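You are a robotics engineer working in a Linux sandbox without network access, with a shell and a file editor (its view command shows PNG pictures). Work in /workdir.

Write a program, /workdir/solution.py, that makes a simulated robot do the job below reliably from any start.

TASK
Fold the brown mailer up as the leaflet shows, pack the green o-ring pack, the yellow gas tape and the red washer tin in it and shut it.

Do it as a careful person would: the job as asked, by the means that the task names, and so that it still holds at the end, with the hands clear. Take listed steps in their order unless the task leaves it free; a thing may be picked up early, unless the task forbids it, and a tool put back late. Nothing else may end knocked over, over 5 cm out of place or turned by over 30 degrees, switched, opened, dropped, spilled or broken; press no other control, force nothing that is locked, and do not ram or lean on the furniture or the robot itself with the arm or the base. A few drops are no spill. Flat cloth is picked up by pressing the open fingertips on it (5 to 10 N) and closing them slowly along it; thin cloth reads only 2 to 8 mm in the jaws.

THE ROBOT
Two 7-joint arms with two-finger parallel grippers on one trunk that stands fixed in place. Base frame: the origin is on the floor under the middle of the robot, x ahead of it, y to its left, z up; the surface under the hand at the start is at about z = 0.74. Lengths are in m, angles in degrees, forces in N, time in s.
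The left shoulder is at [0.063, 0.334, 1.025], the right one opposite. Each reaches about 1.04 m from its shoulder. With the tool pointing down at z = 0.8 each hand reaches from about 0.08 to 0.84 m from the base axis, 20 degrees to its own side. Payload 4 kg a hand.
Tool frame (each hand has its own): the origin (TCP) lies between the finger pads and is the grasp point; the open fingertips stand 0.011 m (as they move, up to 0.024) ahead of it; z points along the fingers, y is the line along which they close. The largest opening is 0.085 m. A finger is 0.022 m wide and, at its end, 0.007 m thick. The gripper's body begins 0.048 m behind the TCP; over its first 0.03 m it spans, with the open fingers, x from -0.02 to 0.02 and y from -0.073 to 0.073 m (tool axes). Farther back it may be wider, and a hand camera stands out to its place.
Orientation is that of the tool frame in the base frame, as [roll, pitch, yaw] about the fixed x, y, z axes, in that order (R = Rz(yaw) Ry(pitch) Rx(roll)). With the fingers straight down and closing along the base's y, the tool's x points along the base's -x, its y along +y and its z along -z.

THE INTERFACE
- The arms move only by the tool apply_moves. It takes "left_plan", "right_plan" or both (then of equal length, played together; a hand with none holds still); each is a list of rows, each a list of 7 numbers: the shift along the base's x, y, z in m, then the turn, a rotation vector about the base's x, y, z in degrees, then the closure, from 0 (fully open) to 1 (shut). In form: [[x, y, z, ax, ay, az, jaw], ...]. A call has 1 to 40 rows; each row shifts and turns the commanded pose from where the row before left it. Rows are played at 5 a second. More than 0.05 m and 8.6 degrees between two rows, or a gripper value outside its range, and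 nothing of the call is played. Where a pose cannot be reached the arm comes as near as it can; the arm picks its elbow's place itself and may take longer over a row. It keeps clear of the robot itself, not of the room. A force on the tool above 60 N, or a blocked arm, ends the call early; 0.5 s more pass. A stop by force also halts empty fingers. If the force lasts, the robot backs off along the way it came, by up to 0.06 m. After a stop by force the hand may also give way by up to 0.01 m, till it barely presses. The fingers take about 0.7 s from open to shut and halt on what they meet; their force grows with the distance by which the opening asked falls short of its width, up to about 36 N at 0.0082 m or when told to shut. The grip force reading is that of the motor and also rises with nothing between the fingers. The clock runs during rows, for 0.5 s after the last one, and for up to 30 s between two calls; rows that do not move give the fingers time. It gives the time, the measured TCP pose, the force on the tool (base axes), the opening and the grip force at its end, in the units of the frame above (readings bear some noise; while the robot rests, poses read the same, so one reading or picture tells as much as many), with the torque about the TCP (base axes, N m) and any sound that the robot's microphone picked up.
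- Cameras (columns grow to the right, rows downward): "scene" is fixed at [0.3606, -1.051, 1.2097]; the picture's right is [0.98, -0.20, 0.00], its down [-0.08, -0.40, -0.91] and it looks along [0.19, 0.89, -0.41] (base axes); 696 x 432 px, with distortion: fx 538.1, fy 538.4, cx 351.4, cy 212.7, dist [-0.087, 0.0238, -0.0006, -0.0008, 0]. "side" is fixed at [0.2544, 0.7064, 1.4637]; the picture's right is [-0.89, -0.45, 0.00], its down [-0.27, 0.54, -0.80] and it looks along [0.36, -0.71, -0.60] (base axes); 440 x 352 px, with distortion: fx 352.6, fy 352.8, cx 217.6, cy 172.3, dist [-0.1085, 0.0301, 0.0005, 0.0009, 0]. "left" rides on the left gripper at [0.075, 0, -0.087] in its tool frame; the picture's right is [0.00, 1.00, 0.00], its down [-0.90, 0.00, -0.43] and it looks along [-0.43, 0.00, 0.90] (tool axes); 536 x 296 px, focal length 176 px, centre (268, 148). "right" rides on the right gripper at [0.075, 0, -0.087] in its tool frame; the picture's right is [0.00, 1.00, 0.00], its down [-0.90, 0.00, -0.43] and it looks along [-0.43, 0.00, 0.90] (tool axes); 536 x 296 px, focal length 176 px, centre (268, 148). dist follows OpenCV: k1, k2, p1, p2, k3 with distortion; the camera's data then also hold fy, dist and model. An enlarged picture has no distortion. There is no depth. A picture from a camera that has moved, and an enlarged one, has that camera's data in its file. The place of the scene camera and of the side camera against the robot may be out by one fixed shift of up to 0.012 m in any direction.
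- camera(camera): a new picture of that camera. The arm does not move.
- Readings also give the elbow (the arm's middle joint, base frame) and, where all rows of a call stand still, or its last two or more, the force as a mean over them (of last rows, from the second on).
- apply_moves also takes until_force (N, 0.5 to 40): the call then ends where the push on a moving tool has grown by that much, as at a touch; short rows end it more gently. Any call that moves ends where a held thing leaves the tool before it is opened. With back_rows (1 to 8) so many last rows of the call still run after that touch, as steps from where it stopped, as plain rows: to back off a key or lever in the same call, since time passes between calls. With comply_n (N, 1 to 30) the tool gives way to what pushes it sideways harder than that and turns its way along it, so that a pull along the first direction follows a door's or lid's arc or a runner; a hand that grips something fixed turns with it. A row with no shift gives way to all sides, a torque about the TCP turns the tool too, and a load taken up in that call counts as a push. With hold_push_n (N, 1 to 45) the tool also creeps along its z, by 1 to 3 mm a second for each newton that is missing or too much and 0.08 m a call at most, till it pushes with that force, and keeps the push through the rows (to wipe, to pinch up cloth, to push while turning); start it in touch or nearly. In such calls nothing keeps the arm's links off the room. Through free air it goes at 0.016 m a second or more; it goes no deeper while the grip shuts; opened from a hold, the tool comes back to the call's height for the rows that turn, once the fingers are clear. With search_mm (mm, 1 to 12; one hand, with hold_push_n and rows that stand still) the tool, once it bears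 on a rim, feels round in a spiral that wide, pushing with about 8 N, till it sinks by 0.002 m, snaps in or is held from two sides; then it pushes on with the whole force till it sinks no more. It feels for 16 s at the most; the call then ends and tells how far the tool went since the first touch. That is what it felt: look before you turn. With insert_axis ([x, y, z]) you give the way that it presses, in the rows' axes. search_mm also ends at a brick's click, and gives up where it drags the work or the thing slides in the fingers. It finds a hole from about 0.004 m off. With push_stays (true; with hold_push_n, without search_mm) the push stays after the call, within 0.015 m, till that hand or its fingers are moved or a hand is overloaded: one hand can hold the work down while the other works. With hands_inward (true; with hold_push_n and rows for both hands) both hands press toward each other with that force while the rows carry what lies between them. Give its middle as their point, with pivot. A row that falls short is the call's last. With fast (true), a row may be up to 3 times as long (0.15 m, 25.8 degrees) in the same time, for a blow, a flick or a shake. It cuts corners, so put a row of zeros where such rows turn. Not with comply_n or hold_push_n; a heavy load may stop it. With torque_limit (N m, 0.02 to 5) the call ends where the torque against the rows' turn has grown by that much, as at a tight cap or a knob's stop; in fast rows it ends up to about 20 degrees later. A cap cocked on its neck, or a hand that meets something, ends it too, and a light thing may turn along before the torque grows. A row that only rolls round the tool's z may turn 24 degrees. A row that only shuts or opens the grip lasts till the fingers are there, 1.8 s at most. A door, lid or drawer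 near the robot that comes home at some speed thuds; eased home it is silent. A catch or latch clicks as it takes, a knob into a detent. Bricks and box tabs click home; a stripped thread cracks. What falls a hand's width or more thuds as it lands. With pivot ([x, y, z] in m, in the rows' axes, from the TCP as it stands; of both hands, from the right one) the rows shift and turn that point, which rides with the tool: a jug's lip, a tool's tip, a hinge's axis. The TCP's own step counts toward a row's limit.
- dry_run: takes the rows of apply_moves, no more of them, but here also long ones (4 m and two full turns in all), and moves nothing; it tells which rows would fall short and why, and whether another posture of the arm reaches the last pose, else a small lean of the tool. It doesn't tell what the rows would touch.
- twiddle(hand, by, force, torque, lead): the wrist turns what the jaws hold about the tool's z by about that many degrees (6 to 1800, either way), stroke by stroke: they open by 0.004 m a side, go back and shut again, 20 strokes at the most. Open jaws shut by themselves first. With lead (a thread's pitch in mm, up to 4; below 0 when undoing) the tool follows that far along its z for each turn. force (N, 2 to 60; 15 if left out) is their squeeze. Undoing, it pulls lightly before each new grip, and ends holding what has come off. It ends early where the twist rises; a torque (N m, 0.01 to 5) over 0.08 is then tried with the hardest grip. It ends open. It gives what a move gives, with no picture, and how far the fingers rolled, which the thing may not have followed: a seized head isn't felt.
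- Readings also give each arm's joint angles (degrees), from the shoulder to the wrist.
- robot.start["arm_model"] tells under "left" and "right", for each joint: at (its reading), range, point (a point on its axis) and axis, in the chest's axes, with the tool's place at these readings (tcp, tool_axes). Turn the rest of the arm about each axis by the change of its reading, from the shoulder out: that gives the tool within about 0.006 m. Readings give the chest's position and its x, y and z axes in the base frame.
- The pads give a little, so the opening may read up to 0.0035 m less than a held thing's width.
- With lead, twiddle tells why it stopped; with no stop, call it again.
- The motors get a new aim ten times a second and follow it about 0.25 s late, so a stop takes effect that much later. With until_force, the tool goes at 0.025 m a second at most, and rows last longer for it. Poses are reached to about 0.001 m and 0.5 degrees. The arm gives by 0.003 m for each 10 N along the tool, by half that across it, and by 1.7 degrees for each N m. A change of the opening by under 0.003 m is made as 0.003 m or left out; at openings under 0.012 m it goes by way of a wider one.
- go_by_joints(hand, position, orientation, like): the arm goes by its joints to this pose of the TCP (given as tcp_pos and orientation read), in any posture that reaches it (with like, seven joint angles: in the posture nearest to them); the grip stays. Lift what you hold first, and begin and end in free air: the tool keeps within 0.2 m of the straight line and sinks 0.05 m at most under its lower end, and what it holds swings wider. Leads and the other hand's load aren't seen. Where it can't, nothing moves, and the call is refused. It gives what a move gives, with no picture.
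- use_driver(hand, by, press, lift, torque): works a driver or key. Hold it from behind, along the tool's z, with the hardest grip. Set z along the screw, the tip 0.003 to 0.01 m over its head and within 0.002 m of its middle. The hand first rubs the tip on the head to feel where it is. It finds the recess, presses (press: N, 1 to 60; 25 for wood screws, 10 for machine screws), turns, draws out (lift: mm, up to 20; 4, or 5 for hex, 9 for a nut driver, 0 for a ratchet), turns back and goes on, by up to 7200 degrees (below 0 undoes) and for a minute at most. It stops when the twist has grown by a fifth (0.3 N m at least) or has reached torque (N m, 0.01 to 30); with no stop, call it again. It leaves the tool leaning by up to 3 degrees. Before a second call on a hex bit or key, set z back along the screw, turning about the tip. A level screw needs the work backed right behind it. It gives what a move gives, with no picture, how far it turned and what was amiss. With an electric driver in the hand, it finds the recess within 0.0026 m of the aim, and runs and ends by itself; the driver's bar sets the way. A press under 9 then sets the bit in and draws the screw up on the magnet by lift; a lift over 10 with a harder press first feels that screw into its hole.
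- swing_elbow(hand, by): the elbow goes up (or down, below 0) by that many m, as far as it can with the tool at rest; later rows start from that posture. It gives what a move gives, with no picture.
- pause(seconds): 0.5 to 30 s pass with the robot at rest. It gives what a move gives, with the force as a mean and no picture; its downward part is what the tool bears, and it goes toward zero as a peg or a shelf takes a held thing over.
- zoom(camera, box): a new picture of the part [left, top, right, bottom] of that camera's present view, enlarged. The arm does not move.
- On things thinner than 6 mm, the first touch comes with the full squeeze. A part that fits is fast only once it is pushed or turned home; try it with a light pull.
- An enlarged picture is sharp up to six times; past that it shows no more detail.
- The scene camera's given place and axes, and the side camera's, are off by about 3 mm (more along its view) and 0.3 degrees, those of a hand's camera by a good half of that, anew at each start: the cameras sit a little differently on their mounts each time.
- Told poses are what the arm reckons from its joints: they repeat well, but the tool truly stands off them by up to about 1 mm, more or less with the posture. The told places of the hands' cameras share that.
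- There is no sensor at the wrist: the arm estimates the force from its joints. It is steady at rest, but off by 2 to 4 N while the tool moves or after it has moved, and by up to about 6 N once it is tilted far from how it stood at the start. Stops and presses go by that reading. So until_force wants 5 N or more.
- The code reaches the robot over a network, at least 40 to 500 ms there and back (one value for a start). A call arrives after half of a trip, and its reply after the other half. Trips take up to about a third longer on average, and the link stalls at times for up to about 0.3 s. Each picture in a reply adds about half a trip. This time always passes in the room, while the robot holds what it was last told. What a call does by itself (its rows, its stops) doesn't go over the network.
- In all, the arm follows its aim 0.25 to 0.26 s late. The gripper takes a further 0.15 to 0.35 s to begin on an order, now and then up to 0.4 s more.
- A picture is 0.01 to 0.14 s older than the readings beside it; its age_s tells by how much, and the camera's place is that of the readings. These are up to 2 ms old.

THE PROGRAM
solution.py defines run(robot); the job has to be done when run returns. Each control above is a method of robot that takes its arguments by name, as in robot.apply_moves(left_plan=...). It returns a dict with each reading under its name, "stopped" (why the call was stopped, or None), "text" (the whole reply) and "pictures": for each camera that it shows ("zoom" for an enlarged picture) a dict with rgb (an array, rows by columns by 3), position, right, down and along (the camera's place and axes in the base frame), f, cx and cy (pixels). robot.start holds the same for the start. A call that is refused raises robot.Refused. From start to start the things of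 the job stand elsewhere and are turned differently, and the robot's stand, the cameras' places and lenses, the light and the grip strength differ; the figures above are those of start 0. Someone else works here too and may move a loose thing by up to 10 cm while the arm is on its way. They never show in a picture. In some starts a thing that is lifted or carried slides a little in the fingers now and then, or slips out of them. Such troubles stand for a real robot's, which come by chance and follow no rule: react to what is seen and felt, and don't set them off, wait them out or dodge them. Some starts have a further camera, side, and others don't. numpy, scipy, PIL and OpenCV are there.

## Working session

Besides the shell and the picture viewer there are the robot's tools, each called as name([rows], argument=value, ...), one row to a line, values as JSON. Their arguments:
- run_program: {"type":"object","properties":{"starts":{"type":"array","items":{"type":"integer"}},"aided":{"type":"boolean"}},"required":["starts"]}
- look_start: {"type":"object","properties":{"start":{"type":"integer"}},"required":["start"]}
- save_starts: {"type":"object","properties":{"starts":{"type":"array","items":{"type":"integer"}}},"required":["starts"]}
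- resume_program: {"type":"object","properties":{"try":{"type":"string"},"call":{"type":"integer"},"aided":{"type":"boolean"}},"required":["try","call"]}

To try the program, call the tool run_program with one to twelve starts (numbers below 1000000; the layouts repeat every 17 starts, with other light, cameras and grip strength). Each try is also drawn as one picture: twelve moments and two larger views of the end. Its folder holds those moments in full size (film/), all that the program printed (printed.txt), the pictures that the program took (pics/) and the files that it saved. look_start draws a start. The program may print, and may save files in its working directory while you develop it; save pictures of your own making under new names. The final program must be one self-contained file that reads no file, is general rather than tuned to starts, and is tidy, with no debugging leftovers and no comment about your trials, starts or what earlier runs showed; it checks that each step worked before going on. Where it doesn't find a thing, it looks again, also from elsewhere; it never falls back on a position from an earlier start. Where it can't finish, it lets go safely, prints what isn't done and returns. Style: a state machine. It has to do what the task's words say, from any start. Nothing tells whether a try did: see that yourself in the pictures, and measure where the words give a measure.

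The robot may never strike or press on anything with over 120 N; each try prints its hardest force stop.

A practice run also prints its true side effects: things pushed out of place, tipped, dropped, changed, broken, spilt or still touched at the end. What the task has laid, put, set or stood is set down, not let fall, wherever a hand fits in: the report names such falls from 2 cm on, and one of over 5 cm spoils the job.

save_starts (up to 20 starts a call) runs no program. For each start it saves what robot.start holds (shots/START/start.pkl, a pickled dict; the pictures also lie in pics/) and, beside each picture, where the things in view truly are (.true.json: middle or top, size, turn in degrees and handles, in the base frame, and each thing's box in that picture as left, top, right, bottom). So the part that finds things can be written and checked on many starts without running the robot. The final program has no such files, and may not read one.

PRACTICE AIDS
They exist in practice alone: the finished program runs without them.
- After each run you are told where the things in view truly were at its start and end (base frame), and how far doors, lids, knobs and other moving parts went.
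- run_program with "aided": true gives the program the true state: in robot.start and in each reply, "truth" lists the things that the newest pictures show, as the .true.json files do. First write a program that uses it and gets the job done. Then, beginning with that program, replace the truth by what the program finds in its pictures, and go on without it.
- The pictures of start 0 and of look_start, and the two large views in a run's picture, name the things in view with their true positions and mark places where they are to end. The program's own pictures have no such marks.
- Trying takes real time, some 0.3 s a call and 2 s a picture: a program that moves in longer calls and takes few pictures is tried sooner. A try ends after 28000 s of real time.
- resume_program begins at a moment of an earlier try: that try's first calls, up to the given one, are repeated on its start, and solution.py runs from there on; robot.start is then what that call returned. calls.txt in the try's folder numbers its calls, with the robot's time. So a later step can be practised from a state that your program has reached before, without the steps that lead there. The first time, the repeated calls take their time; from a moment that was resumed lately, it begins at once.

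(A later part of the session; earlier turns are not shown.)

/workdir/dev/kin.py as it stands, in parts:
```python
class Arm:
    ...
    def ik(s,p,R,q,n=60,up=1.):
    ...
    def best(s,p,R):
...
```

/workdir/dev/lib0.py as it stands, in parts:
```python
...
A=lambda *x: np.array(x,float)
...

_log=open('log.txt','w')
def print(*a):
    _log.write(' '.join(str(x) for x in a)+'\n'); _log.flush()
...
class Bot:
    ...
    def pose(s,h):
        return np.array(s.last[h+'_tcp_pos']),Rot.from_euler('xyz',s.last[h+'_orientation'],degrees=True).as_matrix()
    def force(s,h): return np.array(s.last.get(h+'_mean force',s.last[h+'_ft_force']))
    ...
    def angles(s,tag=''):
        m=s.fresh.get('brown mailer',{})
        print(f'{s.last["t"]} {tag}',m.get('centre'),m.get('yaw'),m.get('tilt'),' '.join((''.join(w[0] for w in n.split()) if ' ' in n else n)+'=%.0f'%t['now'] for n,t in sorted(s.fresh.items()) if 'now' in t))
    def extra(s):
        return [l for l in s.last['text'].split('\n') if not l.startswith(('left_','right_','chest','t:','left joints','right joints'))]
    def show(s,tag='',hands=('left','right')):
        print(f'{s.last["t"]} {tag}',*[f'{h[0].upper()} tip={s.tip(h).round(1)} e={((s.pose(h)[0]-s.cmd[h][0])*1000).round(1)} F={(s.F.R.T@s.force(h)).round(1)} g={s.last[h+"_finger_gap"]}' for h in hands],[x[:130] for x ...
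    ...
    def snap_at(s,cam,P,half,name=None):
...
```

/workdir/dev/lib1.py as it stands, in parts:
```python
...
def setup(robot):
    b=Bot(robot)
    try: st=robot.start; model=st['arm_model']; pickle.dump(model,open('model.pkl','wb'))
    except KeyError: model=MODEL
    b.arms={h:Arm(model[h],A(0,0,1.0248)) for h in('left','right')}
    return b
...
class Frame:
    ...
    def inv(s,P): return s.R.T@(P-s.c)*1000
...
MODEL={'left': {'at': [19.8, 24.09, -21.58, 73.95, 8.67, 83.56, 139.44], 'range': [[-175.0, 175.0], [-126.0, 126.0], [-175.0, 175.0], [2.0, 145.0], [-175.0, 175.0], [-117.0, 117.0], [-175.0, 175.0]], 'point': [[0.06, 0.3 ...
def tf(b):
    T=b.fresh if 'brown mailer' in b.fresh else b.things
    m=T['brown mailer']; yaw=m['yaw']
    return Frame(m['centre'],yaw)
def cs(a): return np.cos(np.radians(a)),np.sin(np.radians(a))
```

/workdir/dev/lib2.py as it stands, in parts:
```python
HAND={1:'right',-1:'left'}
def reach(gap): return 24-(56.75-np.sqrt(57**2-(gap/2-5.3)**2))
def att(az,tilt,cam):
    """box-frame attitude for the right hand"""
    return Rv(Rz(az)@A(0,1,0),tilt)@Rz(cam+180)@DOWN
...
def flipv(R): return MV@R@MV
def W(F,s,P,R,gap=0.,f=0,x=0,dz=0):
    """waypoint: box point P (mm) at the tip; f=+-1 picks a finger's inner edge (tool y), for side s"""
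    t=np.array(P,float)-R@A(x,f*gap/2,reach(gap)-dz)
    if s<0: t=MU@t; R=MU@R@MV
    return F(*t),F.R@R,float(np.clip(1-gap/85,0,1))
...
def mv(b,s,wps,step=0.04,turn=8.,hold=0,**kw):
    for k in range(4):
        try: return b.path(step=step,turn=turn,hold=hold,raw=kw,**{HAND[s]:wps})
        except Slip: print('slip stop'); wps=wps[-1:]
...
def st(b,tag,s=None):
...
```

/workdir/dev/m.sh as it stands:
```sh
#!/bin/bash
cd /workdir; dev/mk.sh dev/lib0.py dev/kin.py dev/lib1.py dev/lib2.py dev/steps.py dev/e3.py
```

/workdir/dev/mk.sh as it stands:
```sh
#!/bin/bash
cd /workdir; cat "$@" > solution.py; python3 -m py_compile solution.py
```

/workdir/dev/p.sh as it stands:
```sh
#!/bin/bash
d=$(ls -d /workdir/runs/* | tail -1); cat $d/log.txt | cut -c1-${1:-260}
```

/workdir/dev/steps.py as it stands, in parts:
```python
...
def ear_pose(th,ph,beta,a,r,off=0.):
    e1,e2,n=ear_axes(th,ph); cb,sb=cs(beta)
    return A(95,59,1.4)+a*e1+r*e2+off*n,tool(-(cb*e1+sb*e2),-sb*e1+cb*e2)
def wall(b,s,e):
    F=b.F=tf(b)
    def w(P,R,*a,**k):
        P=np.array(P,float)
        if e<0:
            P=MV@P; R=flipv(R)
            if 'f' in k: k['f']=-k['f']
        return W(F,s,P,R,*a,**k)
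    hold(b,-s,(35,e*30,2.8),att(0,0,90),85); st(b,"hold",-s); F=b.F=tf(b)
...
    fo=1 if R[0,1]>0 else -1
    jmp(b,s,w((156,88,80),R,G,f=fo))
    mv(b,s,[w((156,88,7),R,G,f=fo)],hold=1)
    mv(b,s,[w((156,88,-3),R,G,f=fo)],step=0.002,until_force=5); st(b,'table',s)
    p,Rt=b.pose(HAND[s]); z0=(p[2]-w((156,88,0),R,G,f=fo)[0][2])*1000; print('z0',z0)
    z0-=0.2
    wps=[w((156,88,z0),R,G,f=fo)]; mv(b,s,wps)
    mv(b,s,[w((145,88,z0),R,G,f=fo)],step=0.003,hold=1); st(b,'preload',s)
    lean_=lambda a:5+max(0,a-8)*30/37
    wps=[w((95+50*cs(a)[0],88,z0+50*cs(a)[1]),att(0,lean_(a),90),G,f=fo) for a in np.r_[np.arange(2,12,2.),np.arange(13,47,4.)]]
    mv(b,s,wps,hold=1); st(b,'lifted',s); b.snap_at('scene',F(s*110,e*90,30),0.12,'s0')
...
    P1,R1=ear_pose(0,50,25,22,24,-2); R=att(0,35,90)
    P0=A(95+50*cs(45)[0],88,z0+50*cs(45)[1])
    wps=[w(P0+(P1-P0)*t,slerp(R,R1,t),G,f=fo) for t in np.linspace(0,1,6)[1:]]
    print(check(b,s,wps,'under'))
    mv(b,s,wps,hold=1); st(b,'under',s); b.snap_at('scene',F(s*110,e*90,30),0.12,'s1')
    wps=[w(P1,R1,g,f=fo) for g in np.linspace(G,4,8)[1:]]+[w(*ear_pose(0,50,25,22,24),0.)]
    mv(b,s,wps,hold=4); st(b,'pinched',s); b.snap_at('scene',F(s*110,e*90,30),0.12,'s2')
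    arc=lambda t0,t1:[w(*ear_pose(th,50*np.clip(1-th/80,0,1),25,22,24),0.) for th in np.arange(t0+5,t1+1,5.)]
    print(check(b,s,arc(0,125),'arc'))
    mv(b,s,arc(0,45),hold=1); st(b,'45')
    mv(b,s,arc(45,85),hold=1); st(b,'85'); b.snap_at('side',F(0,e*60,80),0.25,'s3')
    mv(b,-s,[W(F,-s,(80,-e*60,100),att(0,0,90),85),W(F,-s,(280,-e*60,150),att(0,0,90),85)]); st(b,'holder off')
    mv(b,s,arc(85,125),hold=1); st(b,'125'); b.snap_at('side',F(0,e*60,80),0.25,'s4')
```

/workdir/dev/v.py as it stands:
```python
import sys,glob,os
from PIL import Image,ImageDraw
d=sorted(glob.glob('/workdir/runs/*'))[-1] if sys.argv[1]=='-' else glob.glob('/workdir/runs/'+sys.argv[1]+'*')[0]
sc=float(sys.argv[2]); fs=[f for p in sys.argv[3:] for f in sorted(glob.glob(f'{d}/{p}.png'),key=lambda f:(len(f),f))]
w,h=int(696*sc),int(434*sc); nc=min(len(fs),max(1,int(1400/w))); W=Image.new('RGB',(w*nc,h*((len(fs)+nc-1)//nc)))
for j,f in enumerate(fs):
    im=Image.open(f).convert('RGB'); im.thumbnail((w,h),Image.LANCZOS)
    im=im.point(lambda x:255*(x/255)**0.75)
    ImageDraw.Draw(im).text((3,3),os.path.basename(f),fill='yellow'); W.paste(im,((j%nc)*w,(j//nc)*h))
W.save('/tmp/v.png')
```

View /tmp/v.png

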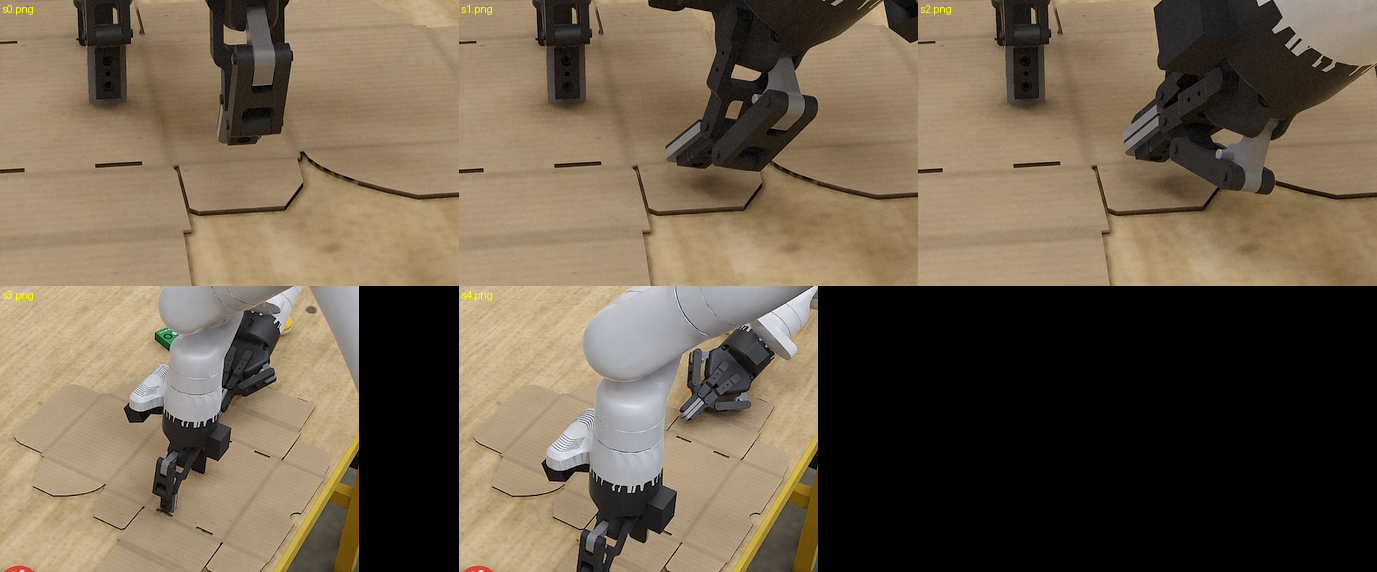

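```bash
cd /workdir; python3 - <<'E'
s=open('dev/steps.py').read()
s=s.replace("R=att(0,10,90); G=85.","R=att(0,5,90); G=85.").replace("    z0=1.8\n","    z0-=0.2\n").replace("10+max(0,a-8)*25/37","5+max(0,a-8)*30/37")
s=s.replace("st(b,'lifted',s); b.snap_at('scene',F(s*110,e*90,30),0.12,'s0')","st(b,'lifted',s); b.snap_at('scene',F(s*110,e*90,30),0.12,'s0')\n    if b.force(HAND[s])[2]>99: raise Halt")
open('dev/steps.py','w').write(s)
s=open('dev/lib2.py').read()
s=s.replace("""    b.show(tag,[HAND[s]] if s else ('left','right')); b.angles('   ')""","""    m=b.fresh.get('brown mailer'); G=b.F
    o=f'{tag}: '+' '.join(f'{h[0].upper()} e={(G.R.T@(b.pose(h)[0]-b.cmd[h][0])*1000).round(1)} F={(G.R.T@b.force(h)).round(1)} g={b.last[h+"_finger_gap"]*1000:.1f}' for h in ([HAND[s]] if s else ('left','right')))
    if m: o+=f" box={G.inv(A(*m['centre'])).round(0)} {m['yaw']-G.yaw:.0f} {m['tilt']}"
    o+=' | '+' '.join((''.join(w[0] for w in n.split()) if ' ' in n else n)+'=%.0f'%t['now'] for n,t in sorted(b.fresh.items()) if 'now' in t and abs(t['now'])>0.6)
    x=[x[:150] for x in b.extra() if 'by as much as was asked' not in x]
    print(' '.join(o.split()),x or '')""")
open('dev/lib2.py','w').write(s)
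E
dev/m.sh
```

```text
(no output)
```

resume_program(try="015_start1", call=19, aided=true)

```text
start 1: the program ran to its end; ended at 90 s after 27 calls; force stops 0; side effects: none; picture: runs/019_start1/film.png
truly, at the start (base frame, m): brown mailer middle [0.564, -0.061, 0.741], turned -89.0 degrees; green o-ring pack middle [0.703, -0.289, 0.748], turned 65.0 degrees; brown mailer inside top [0.568, -0.061, 0.743], turned -89.0 degrees; yellow gas tape middle [0.573, -0.407, 0.748], turned -91.0 degrees; red washer tin middle [0.624, 0.303, 0.748], turned 99.0 degrees; brown mailer left front ear middle [0.469, 0.058, 0.741], turned to -0.0 degrees (shut 90.0, open 0.0); brown mailer left outer wall middle [0.561, 0.072, 0.741], turned to -0.0 degrees (shut 90.0, open 0.0); brown mailer left wall top middle [0.56, 0.11, 0.741], turned to 0.0 degrees (shut 90.0, open 0.0); brown mailer left inner wall middle [0.559, 0.147, 0.741], turned to 0.0 degrees (shut 90.0, open 0.0); brown mailer front wall middle [0.47, -0.063, 0.741], turned to 0.0 degrees (shut 90.0, open 0.0); brown mailer right inner wall middle [0.568, -0.269, 0.741], turned to 0.0 degrees (shut 90.0, open 0.0); brown mailer right front ear middle [0.474, -0.184, 0.741], turned to -0.0 degrees (shut 90.0, open 0.0); brown mailer right wall top middle [0.568, -0.232, 0.741], turned to 0.0 degrees (shut 90.0, open 0.0); brown mailer right outer wall middle [0.567, -0.194, 0.741], turned to -0.0 degrees (shut 90.0, open 0.0); brown mailer left back ear middle [0.653, 0.062, 0.741], turned to 0.0 degrees (shut 90.0, open 0.0); brown mailer back wall middle [0.657, -0.059, 0.741], turned to -0.0 degrees (shut 90.0, open 0.0)
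truly, at the end (base frame, m): brown mailer middle [0.486, 0.025, 0.742], turned -89.0 degrees; green o-ring pack middle [0.703, -0.289, 0.748], turned 65.0 degrees; brown mailer inside top [0.49, 0.025, 0.743], turned -89.0 degrees; yellow gas tape middle [0.573, -0.407, 0.748], turned -91.0 degrees; red washer tin middle [0.624, 0.303, 0.748], turned 99.0 degrees; brown mailer right wall top middle [0.49, -0.146, 0.742], turned to -0.0 degrees (shut 90.0, open 0.0); brown mailer right outer wall middle [0.489, -0.108, 0.742], turned to 0.0 degrees (shut 90.0, open 0.0); brown mailer right inner wall middle [0.491, -0.183, 0.742], turned to 0.0 degrees (shut 90.0, open 0.0); brown mailer right back ear middle [0.581, -0.093, 0.748], turned to 13.7 degrees (shut 90.0, open 0.0); brown mailer right front ear middle [0.396, -0.099, 0.742], turned to 0.3 degrees (shut 90.0, open 0.0); brown mailer right lid wing middle [0.674, -0.083, 0.742], turned to 0.1 degrees (shut 90.0, open 0.0); brown mailer left inner wall middle [0.48, 0.233, 0.742], turned to -0.0 degrees (shut 90.0, open 0.0); brown mailer back wall middle [0.579, 0.027, 0.742], turned to 0.0 degrees (shut 90.0, open 0.0); brown mailer left wall top middle [0.481, 0.196, 0.742], turned to -0.1 degrees (shut 90.0, open 0.0); brown mailer left outer wall middle [0.482, 0.158, 0.742], turned to 0.0 degrees (shut 90.0, open 0.0); brown mailer left front ear middle [0.39, 0.144, 0.742], turned to 0.1 degrees (shut 90.0, open 0.0)
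truly, parts that move: brown mailer left front ear turns from 90 (shut) to 0 (open) degrees: -0 at the start, -0 to 0.1 on the way, 0.1 at the end; brown mailer left outer wall turns from 90 (shut) to 0 (open) degrees: -0 at the start, -0 to 0.1 on the way, 0 at the end; brown mailer left wall top turns from 90 (shut) to 0 (open) degrees: 0 at the start, -0.1 to 0 on the way, -0.1 at the end; brown mailer left inner wall turns from 90 (shut) to 0 (open) degrees: 0 at the start, 0 to 0 on the way, -0 at the end; brown mailer front wall turns from 90 (shut) to 0 (open) degrees: 0 at the start, 0 to 0.1 on the way, 0.1 at the end; brown mailer right inner wall turns from 90 (shut) to 0 (open) degrees: 0 at the start, 0 to 0 on the way, 0 at the end; brown mailer right front ear turns from 90 (shut) to 0 (open) degrees: -0 at the start, -0 to 0.4 on the way, 0.3 at the end; brown mailer right wall top turns from 90 (shut) to 0 (open) degrees: 0 at the start, 0 to 0 on the way, -0 at the end
```

```bash
cd /workdir; dev/p.sh 220; python3 dev/v.py - 0.66 's?' 'fail'
```

```text
hold: L e=[0. 0. 0.] F=[-3.3 -3.8 15.5] g=85.6 box=[1. 0. 1.] 0 0 | 
table: R e=[0.5 0.4 3.6] F=[ 0.5 -2.4 4.2] g=85.6 box=[0. 0. 1.] 0 0 | 
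z0 0.5981005739807976
preload: R e=[4.5 0.4 0.3] F=[ 6.6 -0.6 0. ] g=85.3 box=[0. 0. 1.] 0 0 | 
lifted: R e=[3.8 1.5 2. ] F=[ 6.5 -2.4 3. ] g=85.6 box=[0. 0. 1.] 0 0 | rbe=42 
under err 0.0 margins [169.  58. 173.  54. 127.  32. 147.]
under: R e=[18.8 11.3 4.5] F=[23.7 7.2 7.9] g=85.6 box=[-13. -0. 1.] 2 0 | rbe=18 
pinched: R e=[11. 6.7 2.8] F=[16.1 3.7 2.5] g=0.0 box=[-24. -3. 1.] 3 0 | rbe=16 
arc err 0.0 margins [123.  33. 114.  36. 106.  36.   8.]
slip stop
45: L e=[-2.1 2.7 -0.7] F=[-6.4 -2.9 23.9] g=86.8 R e=[ 0.1 -0.1 0.3] F=[ 1.9 0.5 -1.5] g=0.0 box=[-25. -3. 1.] 3 0 | rbe=14 
85: L e=[-2. 2.7 -0.7] F=[-6.4 -2.9 24. ] g=86.8 R e=[ 0.2 -0.2 0.6] F=[ 1.7 -1.9 0. ] g=0.0 box=[-25. -3. 1.] 3 0 | rbe=14 
slip stop
holder off: L e=[ 0.1 -1. 0.2] F=[ 1.2 0.5 -0.4] g=85.3 R e=[0.1 0.2 0.3] F=[ 2.5 -1.1 -0.5] g=0.0 box=[-26. -8. 2.] 2 0 | rbe=14 
125: L e=[ 0.1 -0.7 0.1] F=[ 1. 0.4 -0.2] g=85.3 R e=[0.2 0.3 0.3] F=[ 1.5 0.2 -1.6] g=0.0 box=[-26. -8. 2.] 2 0 | rbe=14 
```

View /tmp/v.png

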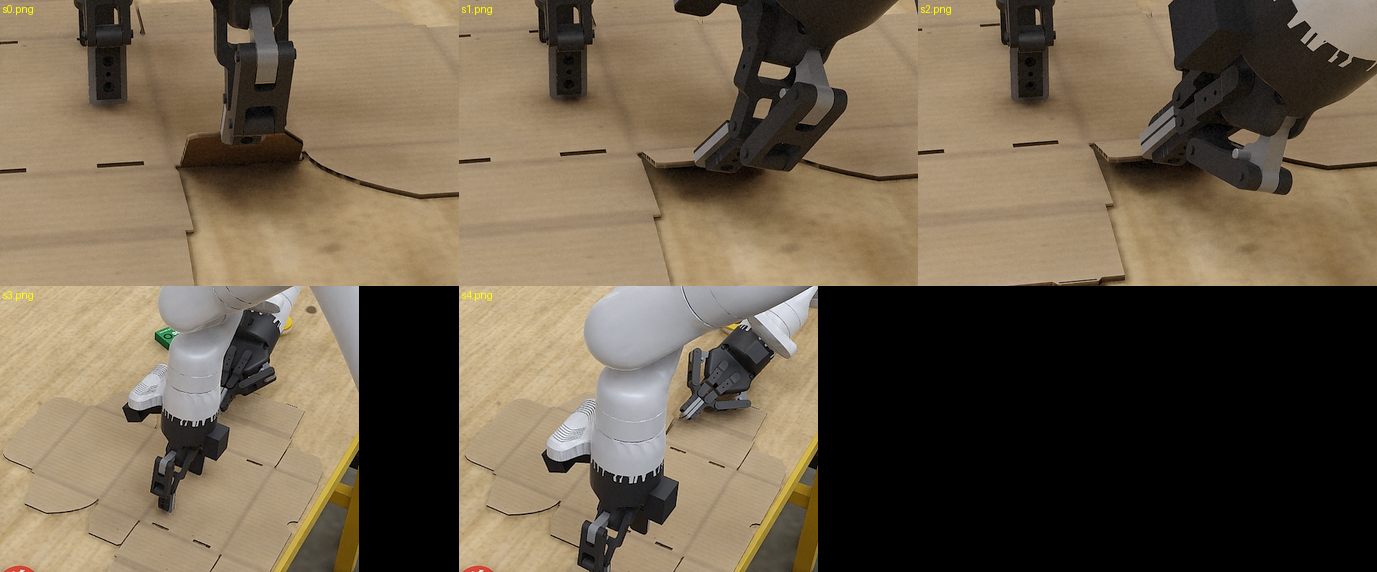

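```bash
cd /workdir; python3 - <<'E'
s=open('dev/steps.py').read()
a=s.index("    lean_=lambda"); b=s.index("    wps=[w(P1,R1,g,f=fo)")
s=s[:a]+"""    lean_=lambda a:5+max(0,a-8)*20/47
    wps=[w((95+50*cs(a)[0],88,z0+50*cs(a)[1]),att(0,lean_(a),90),G,f=fo) for a in np.r_[np.arange(2,12,2.),np.arange(13,58,4.)]]
    mv(b,s,wps,hold=1); st(b,'lifted',s)
    P1,R1=ear_pose(0,50,25,26,24,-2); R=R1
    e1=R1[:,2]; Pq=P1+A(15,0,-13)
    mv(b,s,[w((160,88,45),att(0,25,90),G,f=fo),w((165,95,14),R1,G,f=fo)],hold=1); st(b,'free',s); b.snap_at('scene',F(s*110,e*90,30),0.12,'s0')
    wps=[w(Pq,R1,G,f=fo),w(P1,R1,G,f=fo)]
    mv(b,s,wps,step=0.006,hold=1); st(b,'under',s); b.snap_at('scene',F(s*110,e*90,30),0.12,'s1')
"""+s[b:]
s=s.replace("25,22,24","25,26,24")
s=s.replace("st(b,'pinched',s);","st(b,'pinched',s); assert b.last[HAND[s]+'_finger_gap']>0.0003;")
open('dev/steps.py','w').write(s)
E
dev/m.sh
```

```text
(no output)
```

resume_program(try="015_start1", call=19, aided=true)

```text
start 1: the program ran to its end; ended at 98 s after 26 calls; force stops 0; side effects: mailer right back ear is still touched; picture: runs/020_start1/film.png
truly, at the start (base frame, m): brown mailer middle [0.564, -0.061, 0.741], turned -89.0 degrees; green o-ring pack middle [0.703, -0.289, 0.748], turned 65.0 degrees; brown mailer inside top [0.568, -0.061, 0.743], turned -89.0 degrees; yellow gas tape middle [0.573, -0.407, 0.748], turned -91.0 degrees; red washer tin middle [0.624, 0.303, 0.748], turned 99.0 degrees; brown mailer left front ear middle [0.469, 0.058, 0.741], turned to -0.0 degrees (shut 90.0, open 0.0); brown mailer left outer wall middle [0.561, 0.072, 0.741], turned to -0.0 degrees (shut 90.0, open 0.0); brown mailer left wall top middle [0.56, 0.11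, 0.741], turned to 0.0 degrees (shut 90.0, open 0.0); brown mailer left inner wall middle [0.559, 0.147, 0.741], turned to 0.0 degrees (shut 90.0, open 0.0); brown mailer front wall middle [0.47, -0.063, 0.741], turned to 0.0 degrees (shut 90.0, open 0.0); brown mailer right inner wall middle [0.568, -0.269, 0.741], turned to 0.0 degrees (shut 90.0, open 0.0); brown mailer right front ear middle [0.474, -0.184, 0.741], turned to -0.0 degrees (shut 90.0, open 0.0); brown mailer right wall top middle [0.568, -0.232, 0.741], turned to 0.0 degrees (shut 90.0, open 0.0); brown mailer right outer wall middle [0.567, -0.194, 0.741], turned to -0.0 degrees (shut 90.0, open 0.0); brown mailer left back ear middle [0.653, 0.062, 0.741], turned to 0.0 degrees (shut 90.0, open 0.0); brown mailer back wall middle [0.657, -0.059, 0.741], turned to -0.0 degrees (shut 90.0, open 0.0)
truly, at the end (base frame, m): brown mailer middle [0.496, 0.002, 0.746], turned -93.0 degrees; green o-ring pack middle [0.703, -0.289, 0.748], turned 65.0 degrees; brown mailer inside top [0.5, 0.002, 0.747], turned -93.0 degrees; yellow gas tape middle [0.573, -0.407, 0.748], turned -91.0 degrees; red washer tin middle [0.624, 0.303, 0.748], turned 99.0 degrees; brown mailer right back ear middle [0.531, -0.122, 0.77], turned to -3.0 degrees (shut 90.0, open 0.0); brown mailer right outer wall middle [0.489, -0.131, 0.742], turned to 2.2 degrees (shut 90.0, open 0.0); brown mailer right wall top middle [0.488, -0.168, 0.742], turned to -0.0 degrees (shut 90.0, open 0.0); brown mailer right inner wall middle [0.486, -0.206, 0.742], turned to 0.0 degrees (shut 90.0, open 0.0); brown mailer right lid wing middle [0.481, -0.114, 0.848], turned to 0.0 degrees (shut 90.0, open 0.0); brown mailer right front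 ear middle [0.398, -0.114, 0.742], turned to 2.0 degrees (shut 90.0, open 0.0); brown mailer back wall middle [0.535, -0.001, 0.775], turned to 123.8 degrees (shut 90.0, open 0.0); brown mailer left inner wall middle [0.507, 0.21, 0.755], turned to 0.0 degrees (shut 90.0, open 0.0); brown mailer lid middle [0.486, -0.001, 0.853], turned to -3.3 degrees (shut 90.0, open 0.0); brown mailer left lid wing middle [0.492, 0.111, 0.857], turned to 0.0 degrees (shut 90.0, open 0.0); brown mailer left wall top middle [0.505, 0.173, 0.753], turned to -0.0 degrees (shut 90.0, open 0.0)
truly, parts that move: brown mailer left front ear turns from 90 (shut) to 0 (open) degrees: -0 at the start, -0 to 0.7 on the way, 0.7 at the end; brown mailer left outer wall turns from 90 (shut) to 0 (open) degrees: -0 at the start, -0 to -0 on the way, 0 at the end; brown mailer left wall top turns from 90 (shut) to 0 (open) degrees: 0 at the start, 0 to 0 on the way, -0 at the end; brown mailer left inner wall turns from 90 (shut) to 0 (open) degrees: 0 at the start, 0 to 0 on the way, 0 at the end; brown mailer front wall turns from 90 (shut) to 0 (open) degrees: 0 at the start, 0 to 0 on the way, 0 at the end; brown mailer right inner wall turns from 90 (shut) to 0 (open) degrees: 0 at the start, 0 to 0 on the way, 0 at the end; brown mailer right front ear turns from 90 (shut) to 0 (open) degrees: -0 at the start, -0 to 2 on the way, 2 at the end; brown mailer right wall top turns from 90 (shut) to 0 (open) degrees: 0 at the start, 0 to 0 on the way, -0 at the end
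```

```bash
cd /workdir; dev/p.sh 220; python3 dev/v.py - 0.66 's?' 'fail'
```

```text
hold: L e=[0. 0. 0.] F=[-3.8 -3.6 15.4] g=85.6 box=[1. 0. 1.] 0 0 | 
table: R e=[ 0.5 -0.2 3.7] F=[ 0.4 -3.6 4.2] g=85.3 box=[0. 0. 1.] 0 0 | 
z0 0.6981005739807866
preload: R e=[4.3 0.3 0.3] F=[ 5.2 -1. -0.3] g=85.3 box=[0. 0. 1.] 0 0 | 
lifted: R e=[3. 0.6 3.5] F=[ 5.4 -1.4 3.9] g=85.6 box=[0. 0. 1.] 0 0 | rbe=55 
free: R e=[ 0.7 -0.9 0.4] F=[ 0.8 0.1 -1.4] g=85.3 box=[0. 0. 1.] 0 0 | rbe=24 
under: R e=[ 0.4 -0.5 0.8] F=[ 1.7 -0.3 -1.2] g=85.3 box=[0. 0. 1.] 0 0 | rbe=49 
pinched: R e=[0.5 0.4 0.7] F=[-0.1 2.2 1. ] g=3.2 box=[0. 0. 1.] 0 0 | bw=1 rbe=50 
arc err 0.0 margins [122.  33. 114.  36. 106.  36.   8.]
45: L e=[1.4 0.6 0. ] F=[-3.9 -5.4 24.5] g=85.6 R e=[ 0.9 1. -1. ] F=[-0.3 3.3 -0.8] g=7.2 box=[0. 0. 1.] -1 0 | bw=34 rbe=26 
85: L e=[1.7 0.5 0.1] F=[-4.7 -6.9 24.8] g=85.6 R e=[ 2.6 1.9 -1. ] F=[ 1.4 4.9 -1.6] g=10.8 box=[1. 0. 2.] -1 0 | bw=66 lid=-16 rbe=8 
holder off: L e=[ 0.5 -0.7 -13.8] F=[-0.7 2.5 0.1] g=85.3 R e=[0.4 0.3 0.8] F=[-0.4 -0.5 1.4] g=3.2 box=[-9. 17. 2.] -10 1 | bw=83 lfe=1 lid=-3 rbe=-10 
125: L e=[ 0.9 -0.5 -14. ] F=[-0.8 2.3 -0.1] g=85.3 R e=[ 0.4 -0.1 1. ] F=[ 0.5 0.7 -0.3] g=3.2 box=[-3. 2. 6.] -2 2 | bw=124 lid=-3 rbe=-3 rfe=2 row=2 
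```

View /tmp/v.png

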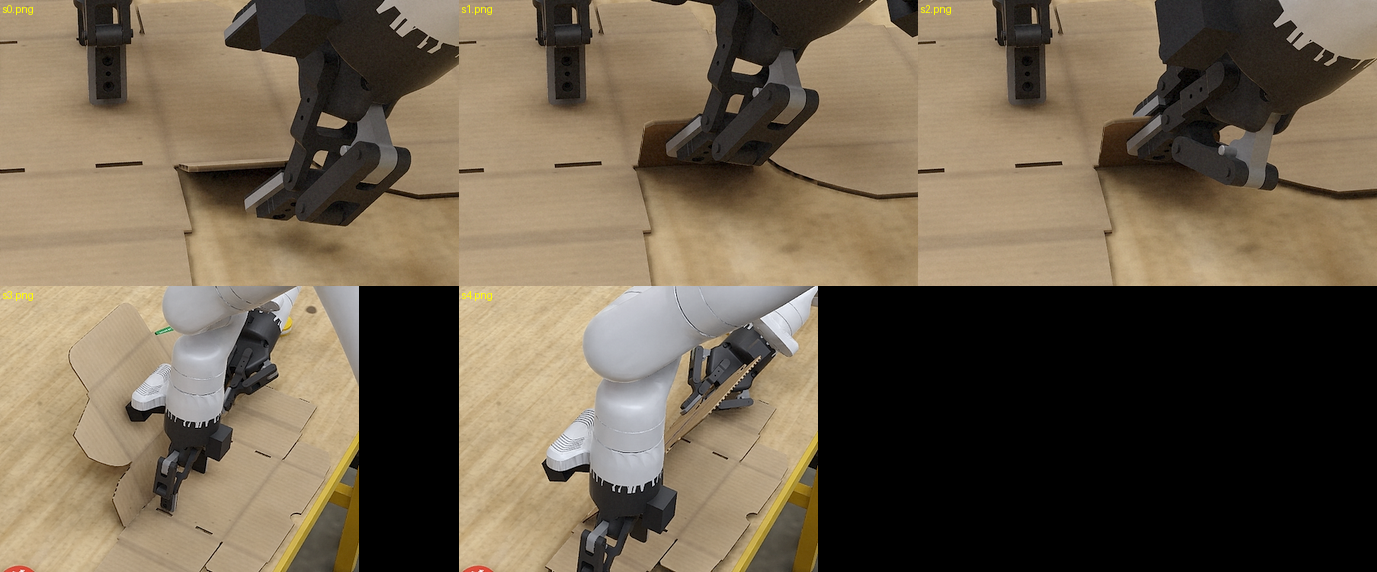

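```bash
cd /workdir; tail -2 runs/020_start1/calls.txt; cat >> dev/steps.py <<'E'
def press(b,s,e,top=170):
    """-s presses, s holds the ear"""
    F=b.F
    def face(th,off=0,r=58):
        c,sn=cs(th); return A(10,e*(59+r*c+(1.4+off)*sn),1.4+r*sn-(1.4+off)*c)
    R=att(0,0,90); x=-11*e
    w=lambda P:W(F,-s,P,R,85,x=x)
    mv(b,-s,[w((280,e*60,260)),w((10,e*70,260)),w(face(124,25))])
    mv(b,-s,[w(face(124,4))],hold=1); st(b,'near')
    mv(b,-s,[w(face(124,-6))],step=0.003,until_force=5); st(b,'touch')
    p,Rt=b.pose(HAND[s])
    mv(b,s,[(p,Rt,0.85)],hold=3); st(b,'open')
    mv(b,s,[(p-Rt[:,2]*0.08+A(0,0,.02),Rt,0.85)]); st(b,'away'); b.snap_at('side',F(0,e*30,50),0.25,'s0')
    t0=130
    for t1 in (140,150,160,165,170,175):
        if t1>top: break
        mv(b,-s,[w(face(t)) for t in np.arange(t0+2.5,t1+1,2.5)],hold=2); st(b,str(t1),-s); t0=t1
        if np.linalg.norm(b.force(HAND[-s]))>40: break
    b.snap_at('side',F(0,e*30,50),0.25,'s1')
    mv(b,-s,[w(face(t)) for t in np.arange(t0-5,109,-5)],hold=1); st(b,'back',-s)
    mv(b,-s,[W(F,-s,face(t)+A(0,e*(110-t)*.5,0),att(e*90,(110-t)*.8,90),85,x=x) for t in np.arange(105,74,-5)],hold=1); st(b,'free',-s); b.snap_at('side',F(0,e*30,50),0.25,'s2')
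E
cat > dev/e3.py <<'E'
def main(robot):
    b=setup(robot); F=b.F=tf(b); b.jaw['right']=1.
    press(b,1,1,175)
E
dev/m.sh
```

```text
44 97.9 s apply_moves
45 98.0 s zoom
```

resume_program(try="020_start1", call=45, aided=true)

```text
start 1: the program ran to its end; ended at 123 s after 17 calls; force stops 0; side effects: none; picture: runs/021_start1/film.png
truly, at the start (base frame, m): brown mailer middle [0.564, -0.061, 0.741], turned -89.0 degrees; green o-ring pack middle [0.703, -0.289, 0.748], turned 65.0 degrees; brown mailer inside top [0.568, -0.061, 0.743], turned -89.0 degrees; yellow gas tape middle [0.573, -0.407, 0.748], turned -91.0 degrees; red washer tin middle [0.624, 0.303, 0.748], turned 99.0 degrees; brown mailer left front ear middle [0.469, 0.058, 0.741], turned to -0.0 degrees (shut 90.0, open 0.0); brown mailer left outer wall middle [0.561, 0.072, 0.741], turned to -0.0 degrees (shut 90.0, open 0.0); brown mailer left wall top middle [0.56, 0.11, 0.741], turned to 0.0 degrees (shut 90.0, open 0.0); brown mailer left inner wall middle [0.559, 0.147, 0.741], turned to 0.0 degrees (shut 90.0, open 0.0); brown mailer front wall middle [0.47, -0.063, 0.741], turned to 0.0 degrees (shut 90.0, open 0.0); brown mailer right inner wall middle [0.568, -0.269, 0.741], turned to 0.0 degrees (shut 90.0, open 0.0); brown mailer right front ear middle [0.474, -0.184, 0.741], turned to -0.0 degrees (shut 90.0, open 0.0); brown mailer right wall top middle [0.568, -0.232, 0.741], turned to 0.0 degrees (shut 90.0, open 0.0); brown mailer right outer wall middle [0.567, -0.194, 0.741], turned to -0.0 degrees (shut 90.0, open 0.0); brown mailer left back ear middle [0.653, 0.062, 0.741], turned to 0.0 degrees (shut 90.0, open 0.0); brown mailer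 back wall middle [0.657, -0.059, 0.741], turned to -0.0 degrees (shut 90.0, open 0.0)
truly, at the end (base frame, m): brown mailer middle [0.372, -0.034, 0.741], turned -70.0 degrees; green o-ring pack middle [0.703, -0.289, 0.748], turned 65.0 degrees; brown mailer inside top [0.375, -0.033, 0.743], turned -70.0 degrees; yellow gas tape middle [0.573, -0.407, 0.748], turned -91.0 degrees; red washer tin middle [0.624, 0.303, 0.748], turned 99.0 degrees; brown mailer right inner wall middle [0.443, -0.23, 0.741], turned to 0.0 degrees (shut 90.0, open 0.0); brown mailer right back ear middle [0.481, -0.123, 0.772], turned to 0.8 degrees (shut 90.0, open 0.0); brown mailer right wall top middle [0.43, -0.195, 0.742], turned to -0.0 degrees (shut 90.0, open 0.0); brown mailer right lid wing middle [0.514, -0.102, 0.857], turned to 0.0 degrees (shut 90.0, open 0.0); brown mailer lid middle [0.475, 0.004, 0.857], turned to -1.4 degrees (shut 90.0, open 0.0); brown mailer right outer wall middle [0.417, -0.159, 0.742], turned to 0.0 degrees (shut 90.0, open 0.0); brown mailer back wall middle [0.44, -0.009, 0.773], turned to 66.8 degrees (shut 90.0, open 0.0); brown mailer tuck flap middle [0.509, 0.016, 0.937], turned to -0.0 degrees (shut 90.0, open 0.0); brown mailer left lid wing middle [0.436, 0.11, 0.857], turned to 0.0 degrees (shut 90.0, open 0.0); brown mailer right front ear middle [0.327, -0.18, 0.743], turned to 1.2 degrees (shut 90.0, open 0.0); brown mailer left back ear middle [0.398, 0.105, 0.772], turned to 0.0 degrees (shut 90.0, open 0.0)
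truly, parts that move: brown mailer left front ear turns from 90 (shut) to 0 (open) degrees: -0 at the start, -0 to 0.7 on the way, 0.7 at the end; brown mailer left outer wall turns from 90 (shut) to 0 (open) degrees: -0 at the start, -0 to 0.5 on the way, 0 at the end; brown mailer left wall top turns from 90 (shut) to 0 (open) degrees: 0 at the start, 0 to 0 on the way, -0 at the end; brown mailer left inner wall turns from 90 (shut) to 0 (open) degrees: 0 at the start, 0 to 0 on the way, 0 at the end; brown mailer front wall turns from 90 (shut) to 0 (open) degrees: 0 at the start, 0 to 0 on the way, 0 at the end; brown mailer right inner wall turns from 90 (shut) to 0 (open) degrees: 0 at the start, 0 to 0 on the way, 0 at the end; brown mailer right front ear turns from 90 (shut) to 0 (open) degrees: -0 at the start, -0 to 2 on the way, 1.2 at the end; brown mailer right wall top turns from 90 (shut) to 0 (open) degrees: 0 at the start, 0 to 0 on the way, -0 at the end
```

```bash
cd /workdir; dev/p.sh 220; python3 dev/v.py - 0.66 's?' 'fail'
```

```text
near: L e=[-0.2 0.6 0.2] F=[ 1.8 1.1 -0.8] g=85.3 R e=[-0.1 0.1 -0.1] F=[ 0.4 0.3 -0.6] g=3.2 box=[ 1. -1. 5.] 1 2 | bw=124 lid=-3 rbe=-2 rfe=2 row=2 
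touch: L e=[-0.5 1.5 0.7] F=[1.3 3.8 3.1] g=85.3 R e=[-0.5 -0.9 -0.9] F=[ 0.6 -0.9 -1.5] g=2.7 box=[ 3. -6. 2.] 3 0 | bw=124 lid=-3 rbe=1 rfe=1 
open: L e=[-0.2 0.3 0.1] F=[1.4 2.3 2.4] g=85.3 R e=[ 0.2 -0.1 -0.9] F=[ 0.4 0.7 -1.3] g=12.8 box=[ 4. -16. 2.] 4 0 | bw=117 lid=-2 rbe=-1 rfe=1 
away: L e=[-0.3 0.3 -0.9] F=[1.4 1. 0.5] g=85.3 R e=[ 0.2 -0.6 -0.5] F=[ 0.8 0.5 -0.9] g=12.8 box=[ 39. -118. 2.] 24 0 | bw=76 lid=-1 rbe=1 rfe=1 
140: L e=[-0.3 0.4 0.1] F=[0.6 1.4 0.5] g=85.3 box=[ 40. -120. 2.] 23 1 | bw=76 lid=-1 rbe=1 rfe=1 
150: L e=[-0.4 0.4 -0.1] F=[0.3 2. 0.1] g=85.3 box=[ 41. -121. 2.] 23 1 | bw=77 lid=-1 rbe=1 rfe=1 
160: L e=[-1. -0. -1.1] F=[0.4 2. 0.9] g=85.3 box=[ 42. -122. 2.] 23 1 | bw=77 lid=-1 rbe=1 rfe=1 
165: L e=[-0.1 0.5 -0.4] F=[-0.1 2. 0.8] g=85.3 box=[ 42. -122. 2.] 23 1 | bw=78 lid=-1 rbe=1 rfe=1 
170: L e=[-0.5 -0.3 -0.4] F=[-0.1 1.6 0.4] g=85.3 box=[ 42. -122. 2.] 23 1 | bw=78 lid=-1 rbe=1 rfe=1 
175: L e=[-0.4 -0.3 -0.4] F=[-0.4 0.9 0.8] g=85.3 box=[ 42. -122. 2.] 23 1 | bw=78 lid=-1 rbe=1 rfe=1 
back: L e=[-0.5 0.2 -0.7] F=[-0.8 -0.4 0.5] g=85.3 box=[ 42. -122. 2.] 23 0 | bw=71 lid=-1 rbe=1 rfe=1 
123.1 STOP L tip=[-10.6  87.5  41.9] e=[0. 0. 0.] F=[-0.2  1.7  0.9] g=0.0853 ['left hand out of reach, approached as far as the arm can: row 6 (row 6: the arm is stretched; short by 0.003 m and 1.0 degrees)']
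['left hand out of reach, approached as far as the arm can: row 6 (row 6: the arm is stretched; short by 0.003 m and 1.0 degrees)']
HALT
```

View /tmp/v.png

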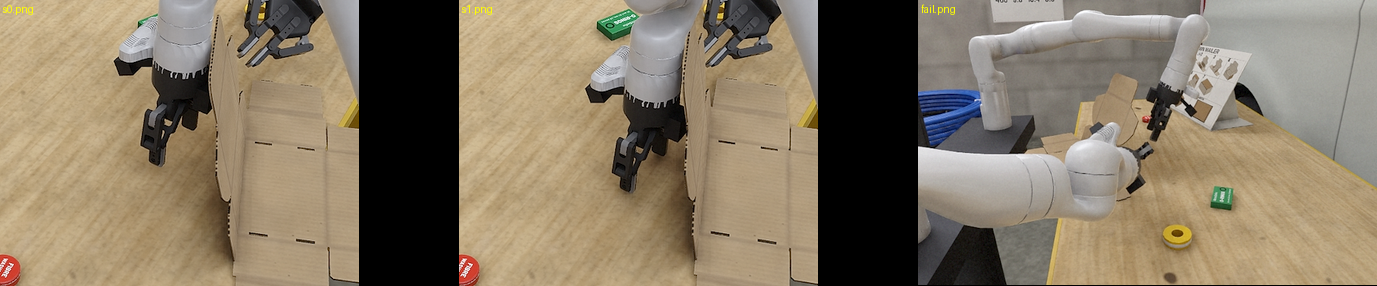

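```bash
cd /workdir; cat > dev/off.py <<'E'
import builtins,sys
src=''.join(open('/workdir/dev/'+f).read() for f in('lib0.py','kin.py','lib1.py','lib2.py','steps.py')).replace("_log=open('log.txt','w')","_log=sys.stdout")
exec(src)
class B: pass
b=B(); b.arms={h:Arm(MODEL[h],A(0,0,1.0248)) for h in('left','right')}
F=Frame((0.49,0),-90)
def shape(gap):
    g=gap/2; z=reach(gap); P=[]
    for sx in(-1,1):
        for sy in(-1,1):
            P+=[(sx*11,sy*(g+7),z),(sx*13,sy*(g+20),z-42),(sx*15,sy*(64+9*gap/85),-61)]
    P+=[(-55,y,zz) for y in(-22,22) for zz in(-56,-101)]+[(x,y,zz) for x in(60,100) for y in(-45,45) for zz in(-87,-120)]
    P+=[(45*np.cos(a),45*np.sin(a),zz) for a in np.arange(8)*np.pi/4 for zz in(-90,-150,-310)]
    return np.array(P)
def low(w):
    P=w[0]*1000+shape(85*(1-w[2]))@w[1].T; i=P[:,2].argmin(); return round(P[i,2]-740,1),i
def track(s,wps,q=None,every=1):
    arm=b.arms[HAND[s]]; q=arm.best(*wps[0][:2])[0] if q is None else q
    for i,w in enumerate(wps):
        q,e,P=arm.ik(w[0],w[1],q,n=25)
        if i%every==0: print(i,q.round(0),round(e*1000,1),'elbow',P[3].round(2),'low',low(w))
E
cat > /tmp/t.py <<'E'
exec(open('/workdir/dev/off.py').read())
ph=lambda th:np.interp(th,[0,60,90,125,150,170],[50,20,5,-10,-22,-32])
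for e in(1,-1):
  for beta in(25,15):
    print('e',e,'beta',beta)
    wps=[]
    for th in np.arange(0,171,10):
        P,R=ear_pose(th,ph(th),beta,26,28)
        if e<0: P=MV@P; R=flipv(R)
        wps.append(W(F,1,P,R,3))
    track(1,wps,every=3); track(1,wps[-1:])
    if e>0:
        q=b.arms['right'].best(*wps[0][:2])[0]; q[4]-=180*np.sign(q[4]); q[5]*=-1; q[6]-=180*np.sign(q[6]); print('flip'); track(1,wps,q,every=3)
E
python3 /tmp/t.py
```

```text
e 1 beta 25
0 [  2.  70.  -1.  53. -36.  87.  19.] 0.0 elbow [ 0.46 -0.32  1.17] low (np.float64(12.3), np.int64(9))
3 [ -6.  59.  -3.  86. -53.  62.  68.] 0.0 elbow [ 0.42 -0.37  1.24] low (np.float64(19.6), np.int64(3))
6 [-11.  60.  -3.  98. -71.  61. 121.] 0.0 elbow [ 0.42 -0.4   1.24] low (np.float64(18.3), np.int64(3))
9 [-15.  64.  -5.  99. -73.  64. 161.] 0.0 elbow [ 0.42 -0.43  1.21] low (np.float64(13.4), np.int64(12))
12 [-43.  79. -51. 101. -26.  29. 161.] 0.0 elbow [ 0.36 -0.62  1.11] low (np.float64(9.2), np.int64(12))
15 [-48.  83. -62. 111.  14.  13. 156.] 0.0 elbow [ 0.33 -0.65  1.08] low (np.float64(10.5), np.int64(2))
0 [ -6.  57.   1. 123.  74. -57.  93.] 0.0 elbow [ 0.41 -0.37  1.26] low (np.float64(11.7), np.int64(8))
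flip
0 [   5.   70.    7.   53.  137.  -90. -158.] 0.0 elbow [ 0.46 -0.3   1.17] low (np.float64(12.3), np.int64(9))
3 [  -4.   59.   -1.   86.  125.  -63. -111.] 0.0 elbow [ 0.42 -0.36  1.24] low (np.float64(19.6), np.int64(3))
6 [-10.  60.  -2.  98. 109. -61. -59.] 0.0 elbow [ 0.42 -0.4   1.24] low (np.float64(18.3), np.int64(3))
9 [-12.  64.  -0.  99. 104. -68. -18.] 0.0 elbow [ 0.43 -0.41  1.21] low (np.float64(13.4), np.int64(12))
12 [-11.  63.   0. 103. 101. -67.  18.] 0.0 elbow [ 0.43 -0.41  1.21] low (np.float64(9.2), np.int64(12))
15 [-10.  59.   0. 112.  92. -60.  58.] 0.0 elbow [ 0.41 -0.4   1.24] low (np.float64(10.5), np.int64(2))
e 1 beta 15
0 [  2.  62.   2.  71. -43.  72.  28.] 0.0 elbow [ 0.43 -0.32  1.22] low (np.float64(13.7), np.int64(9))
3 [ -9.  57.  -4.  97. -67.  55.  84.] 0.0 elbow [ 0.41 -0.39  1.25] low (np.float64(18.4), np.int64(3))
6 [-13.  65.  -1. 102. -82.  67. 135.] 0.0 elbow [ 0.43 -0.42  1.21] low (np.float64(7.4), np.int64(14))
9 [-19.  72.  -7.  95. -73.  71. 165.] 0.0 elbow [ 0.44 -0.46  1.16] low (np.float64(-3.0), np.int64(12))
12 [-42.  85. -49.  92. -26.  44. 164.] 0.0 elbow [ 0.37 -0.61  1.07] low (np.float64(-5.3), np.int64(12))
15 [-47.  88. -63.  99.  10.  31. 162.] 0.0 elbow [ 0.34 -0.64  1.05] low (np.float64(3.9), np.int64(2))
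0 [  -8.   57.    0.  112.  -86.   57. -105.] 0.0 elbow [ 0.41 -0.39  1.25] low (np.float64(12.4), np.int64(2))
flip
0 [   4.   62.    5.   71.  134.  -74. -151.] 0.0 elbow [ 0.43 -0.31  1.22] low (np.float64(13.7), np.int64(9))
3 [ -8.  57.  -3.  97. 112. -56. -96.] 0.0 elbow [ 0.41 -0.38  1.25] low (np.float64(18.4), np.int64(3))
6 [-13.  65.  -1. 102.  98. -67. -45.] 0.0 elbow [ 0.43 -0.42  1.21] low (np.float64(7.4), np.int64(14))
9 [-14.  71.  -0.  95. 102. -77. -14.] 0.0 elbow [ 0.44 -0.43  1.16] low (np.float64(-3.0), np.int64(12))
12 [-13.  70.   0.  93. 107. -77.  15.] 0.0 elbow [ 0.44 -0.43  1.17] low (np.float64(-5.3), np.int64(12))
15 [-11.  63.   1. 100. 105. -68.  46.] 0.0 elbow [ 0.43 -0.4   1.21] low (np.float64(3.9), np.int64(2))
e -1 beta 25
0 [ -31.   72.  -55.  143.  -11.  -53. -164.] 87.6 elbow [ 0.4  -0.54  1.16] low (np.float64(12.3), np.int64(6))
3 [ -42.   66.  -53.  129.  -49.    2. -146.] 0.0 elbow [ 0.34 -0.59  1.2 ] low (np.float64(19.6), np.int64(0))
6 [ -11.   57.    0.  116.  -71.   61. -154.] 0.0 elbow [ 0.4  -0.4   1.26] low (np.float64(18.3), np.int64(0))
9 [   8.   66.   30.  112.  -81.   93. -173.] 39.4 elbow [ 0.44 -0.28  1.19] low (np.float64(13.4), np.int64(12))
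12 [  15.   71.   41.  109.  -85.  104. -173.] 217.6 elbow [ 0.45 -0.23  1.16] low (np.float64(9.2), np.int64(14))
15 [  23.   73.   51.  103.  -85.  109. -173.] 422.8 elbow [ 0.44 -0.18  1.14] low (np.float64(10.5), np.int64(5))
0 [ -4.  62.   1.  92. -51.  72.  62.] 0.0 elbow [ 0.43 -0.36  1.22] low (np.float64(11.7), np.int64(11))
e -1 beta 15
0 [  1.  46.  -1. 142.  58. -45. 118.] 0.0 elbow [ 0.36 -0.33  1.32] low (np.float64(13.7), np.int64(6))
3 [ -8.  52.  -0. 120. 107. -54.  54.] 0.0 elbow [ 0.39 -0.38  1.28] low (np.float64(18.4), np.int64(0))
6 [-12.  64.   1. 107. 115. -72.  22.] 0.0 elbow [ 0.43 -0.41  1.21] low (np.float64(7.4), np.int64(12))
9 [-15.  70.   1. 106. 111. -77.  -4.] 0.0 elbow [ 0.44 -0.44  1.17] low (np.float64(-3.0), np.int64(12))
12 [-15.  69.   1. 109. 107. -75. -33.] 0.0 elbow [ 0.44 -0.44  1.18] low (np.float64(-5.3), np.int64(14))
15 [-11.  62.   2. 110. 108. -68. -71.] 0.0 elbow [ 0.42 -0.4   1.22] low (np.float64(3.9), np.int64(5))
0 [ -7.  59.   1. 104. -62.  64.  74.] 0.0 elbow [ 0.42 -0.38  1.24] low (np.float64(12.4), np.int64(5))
```

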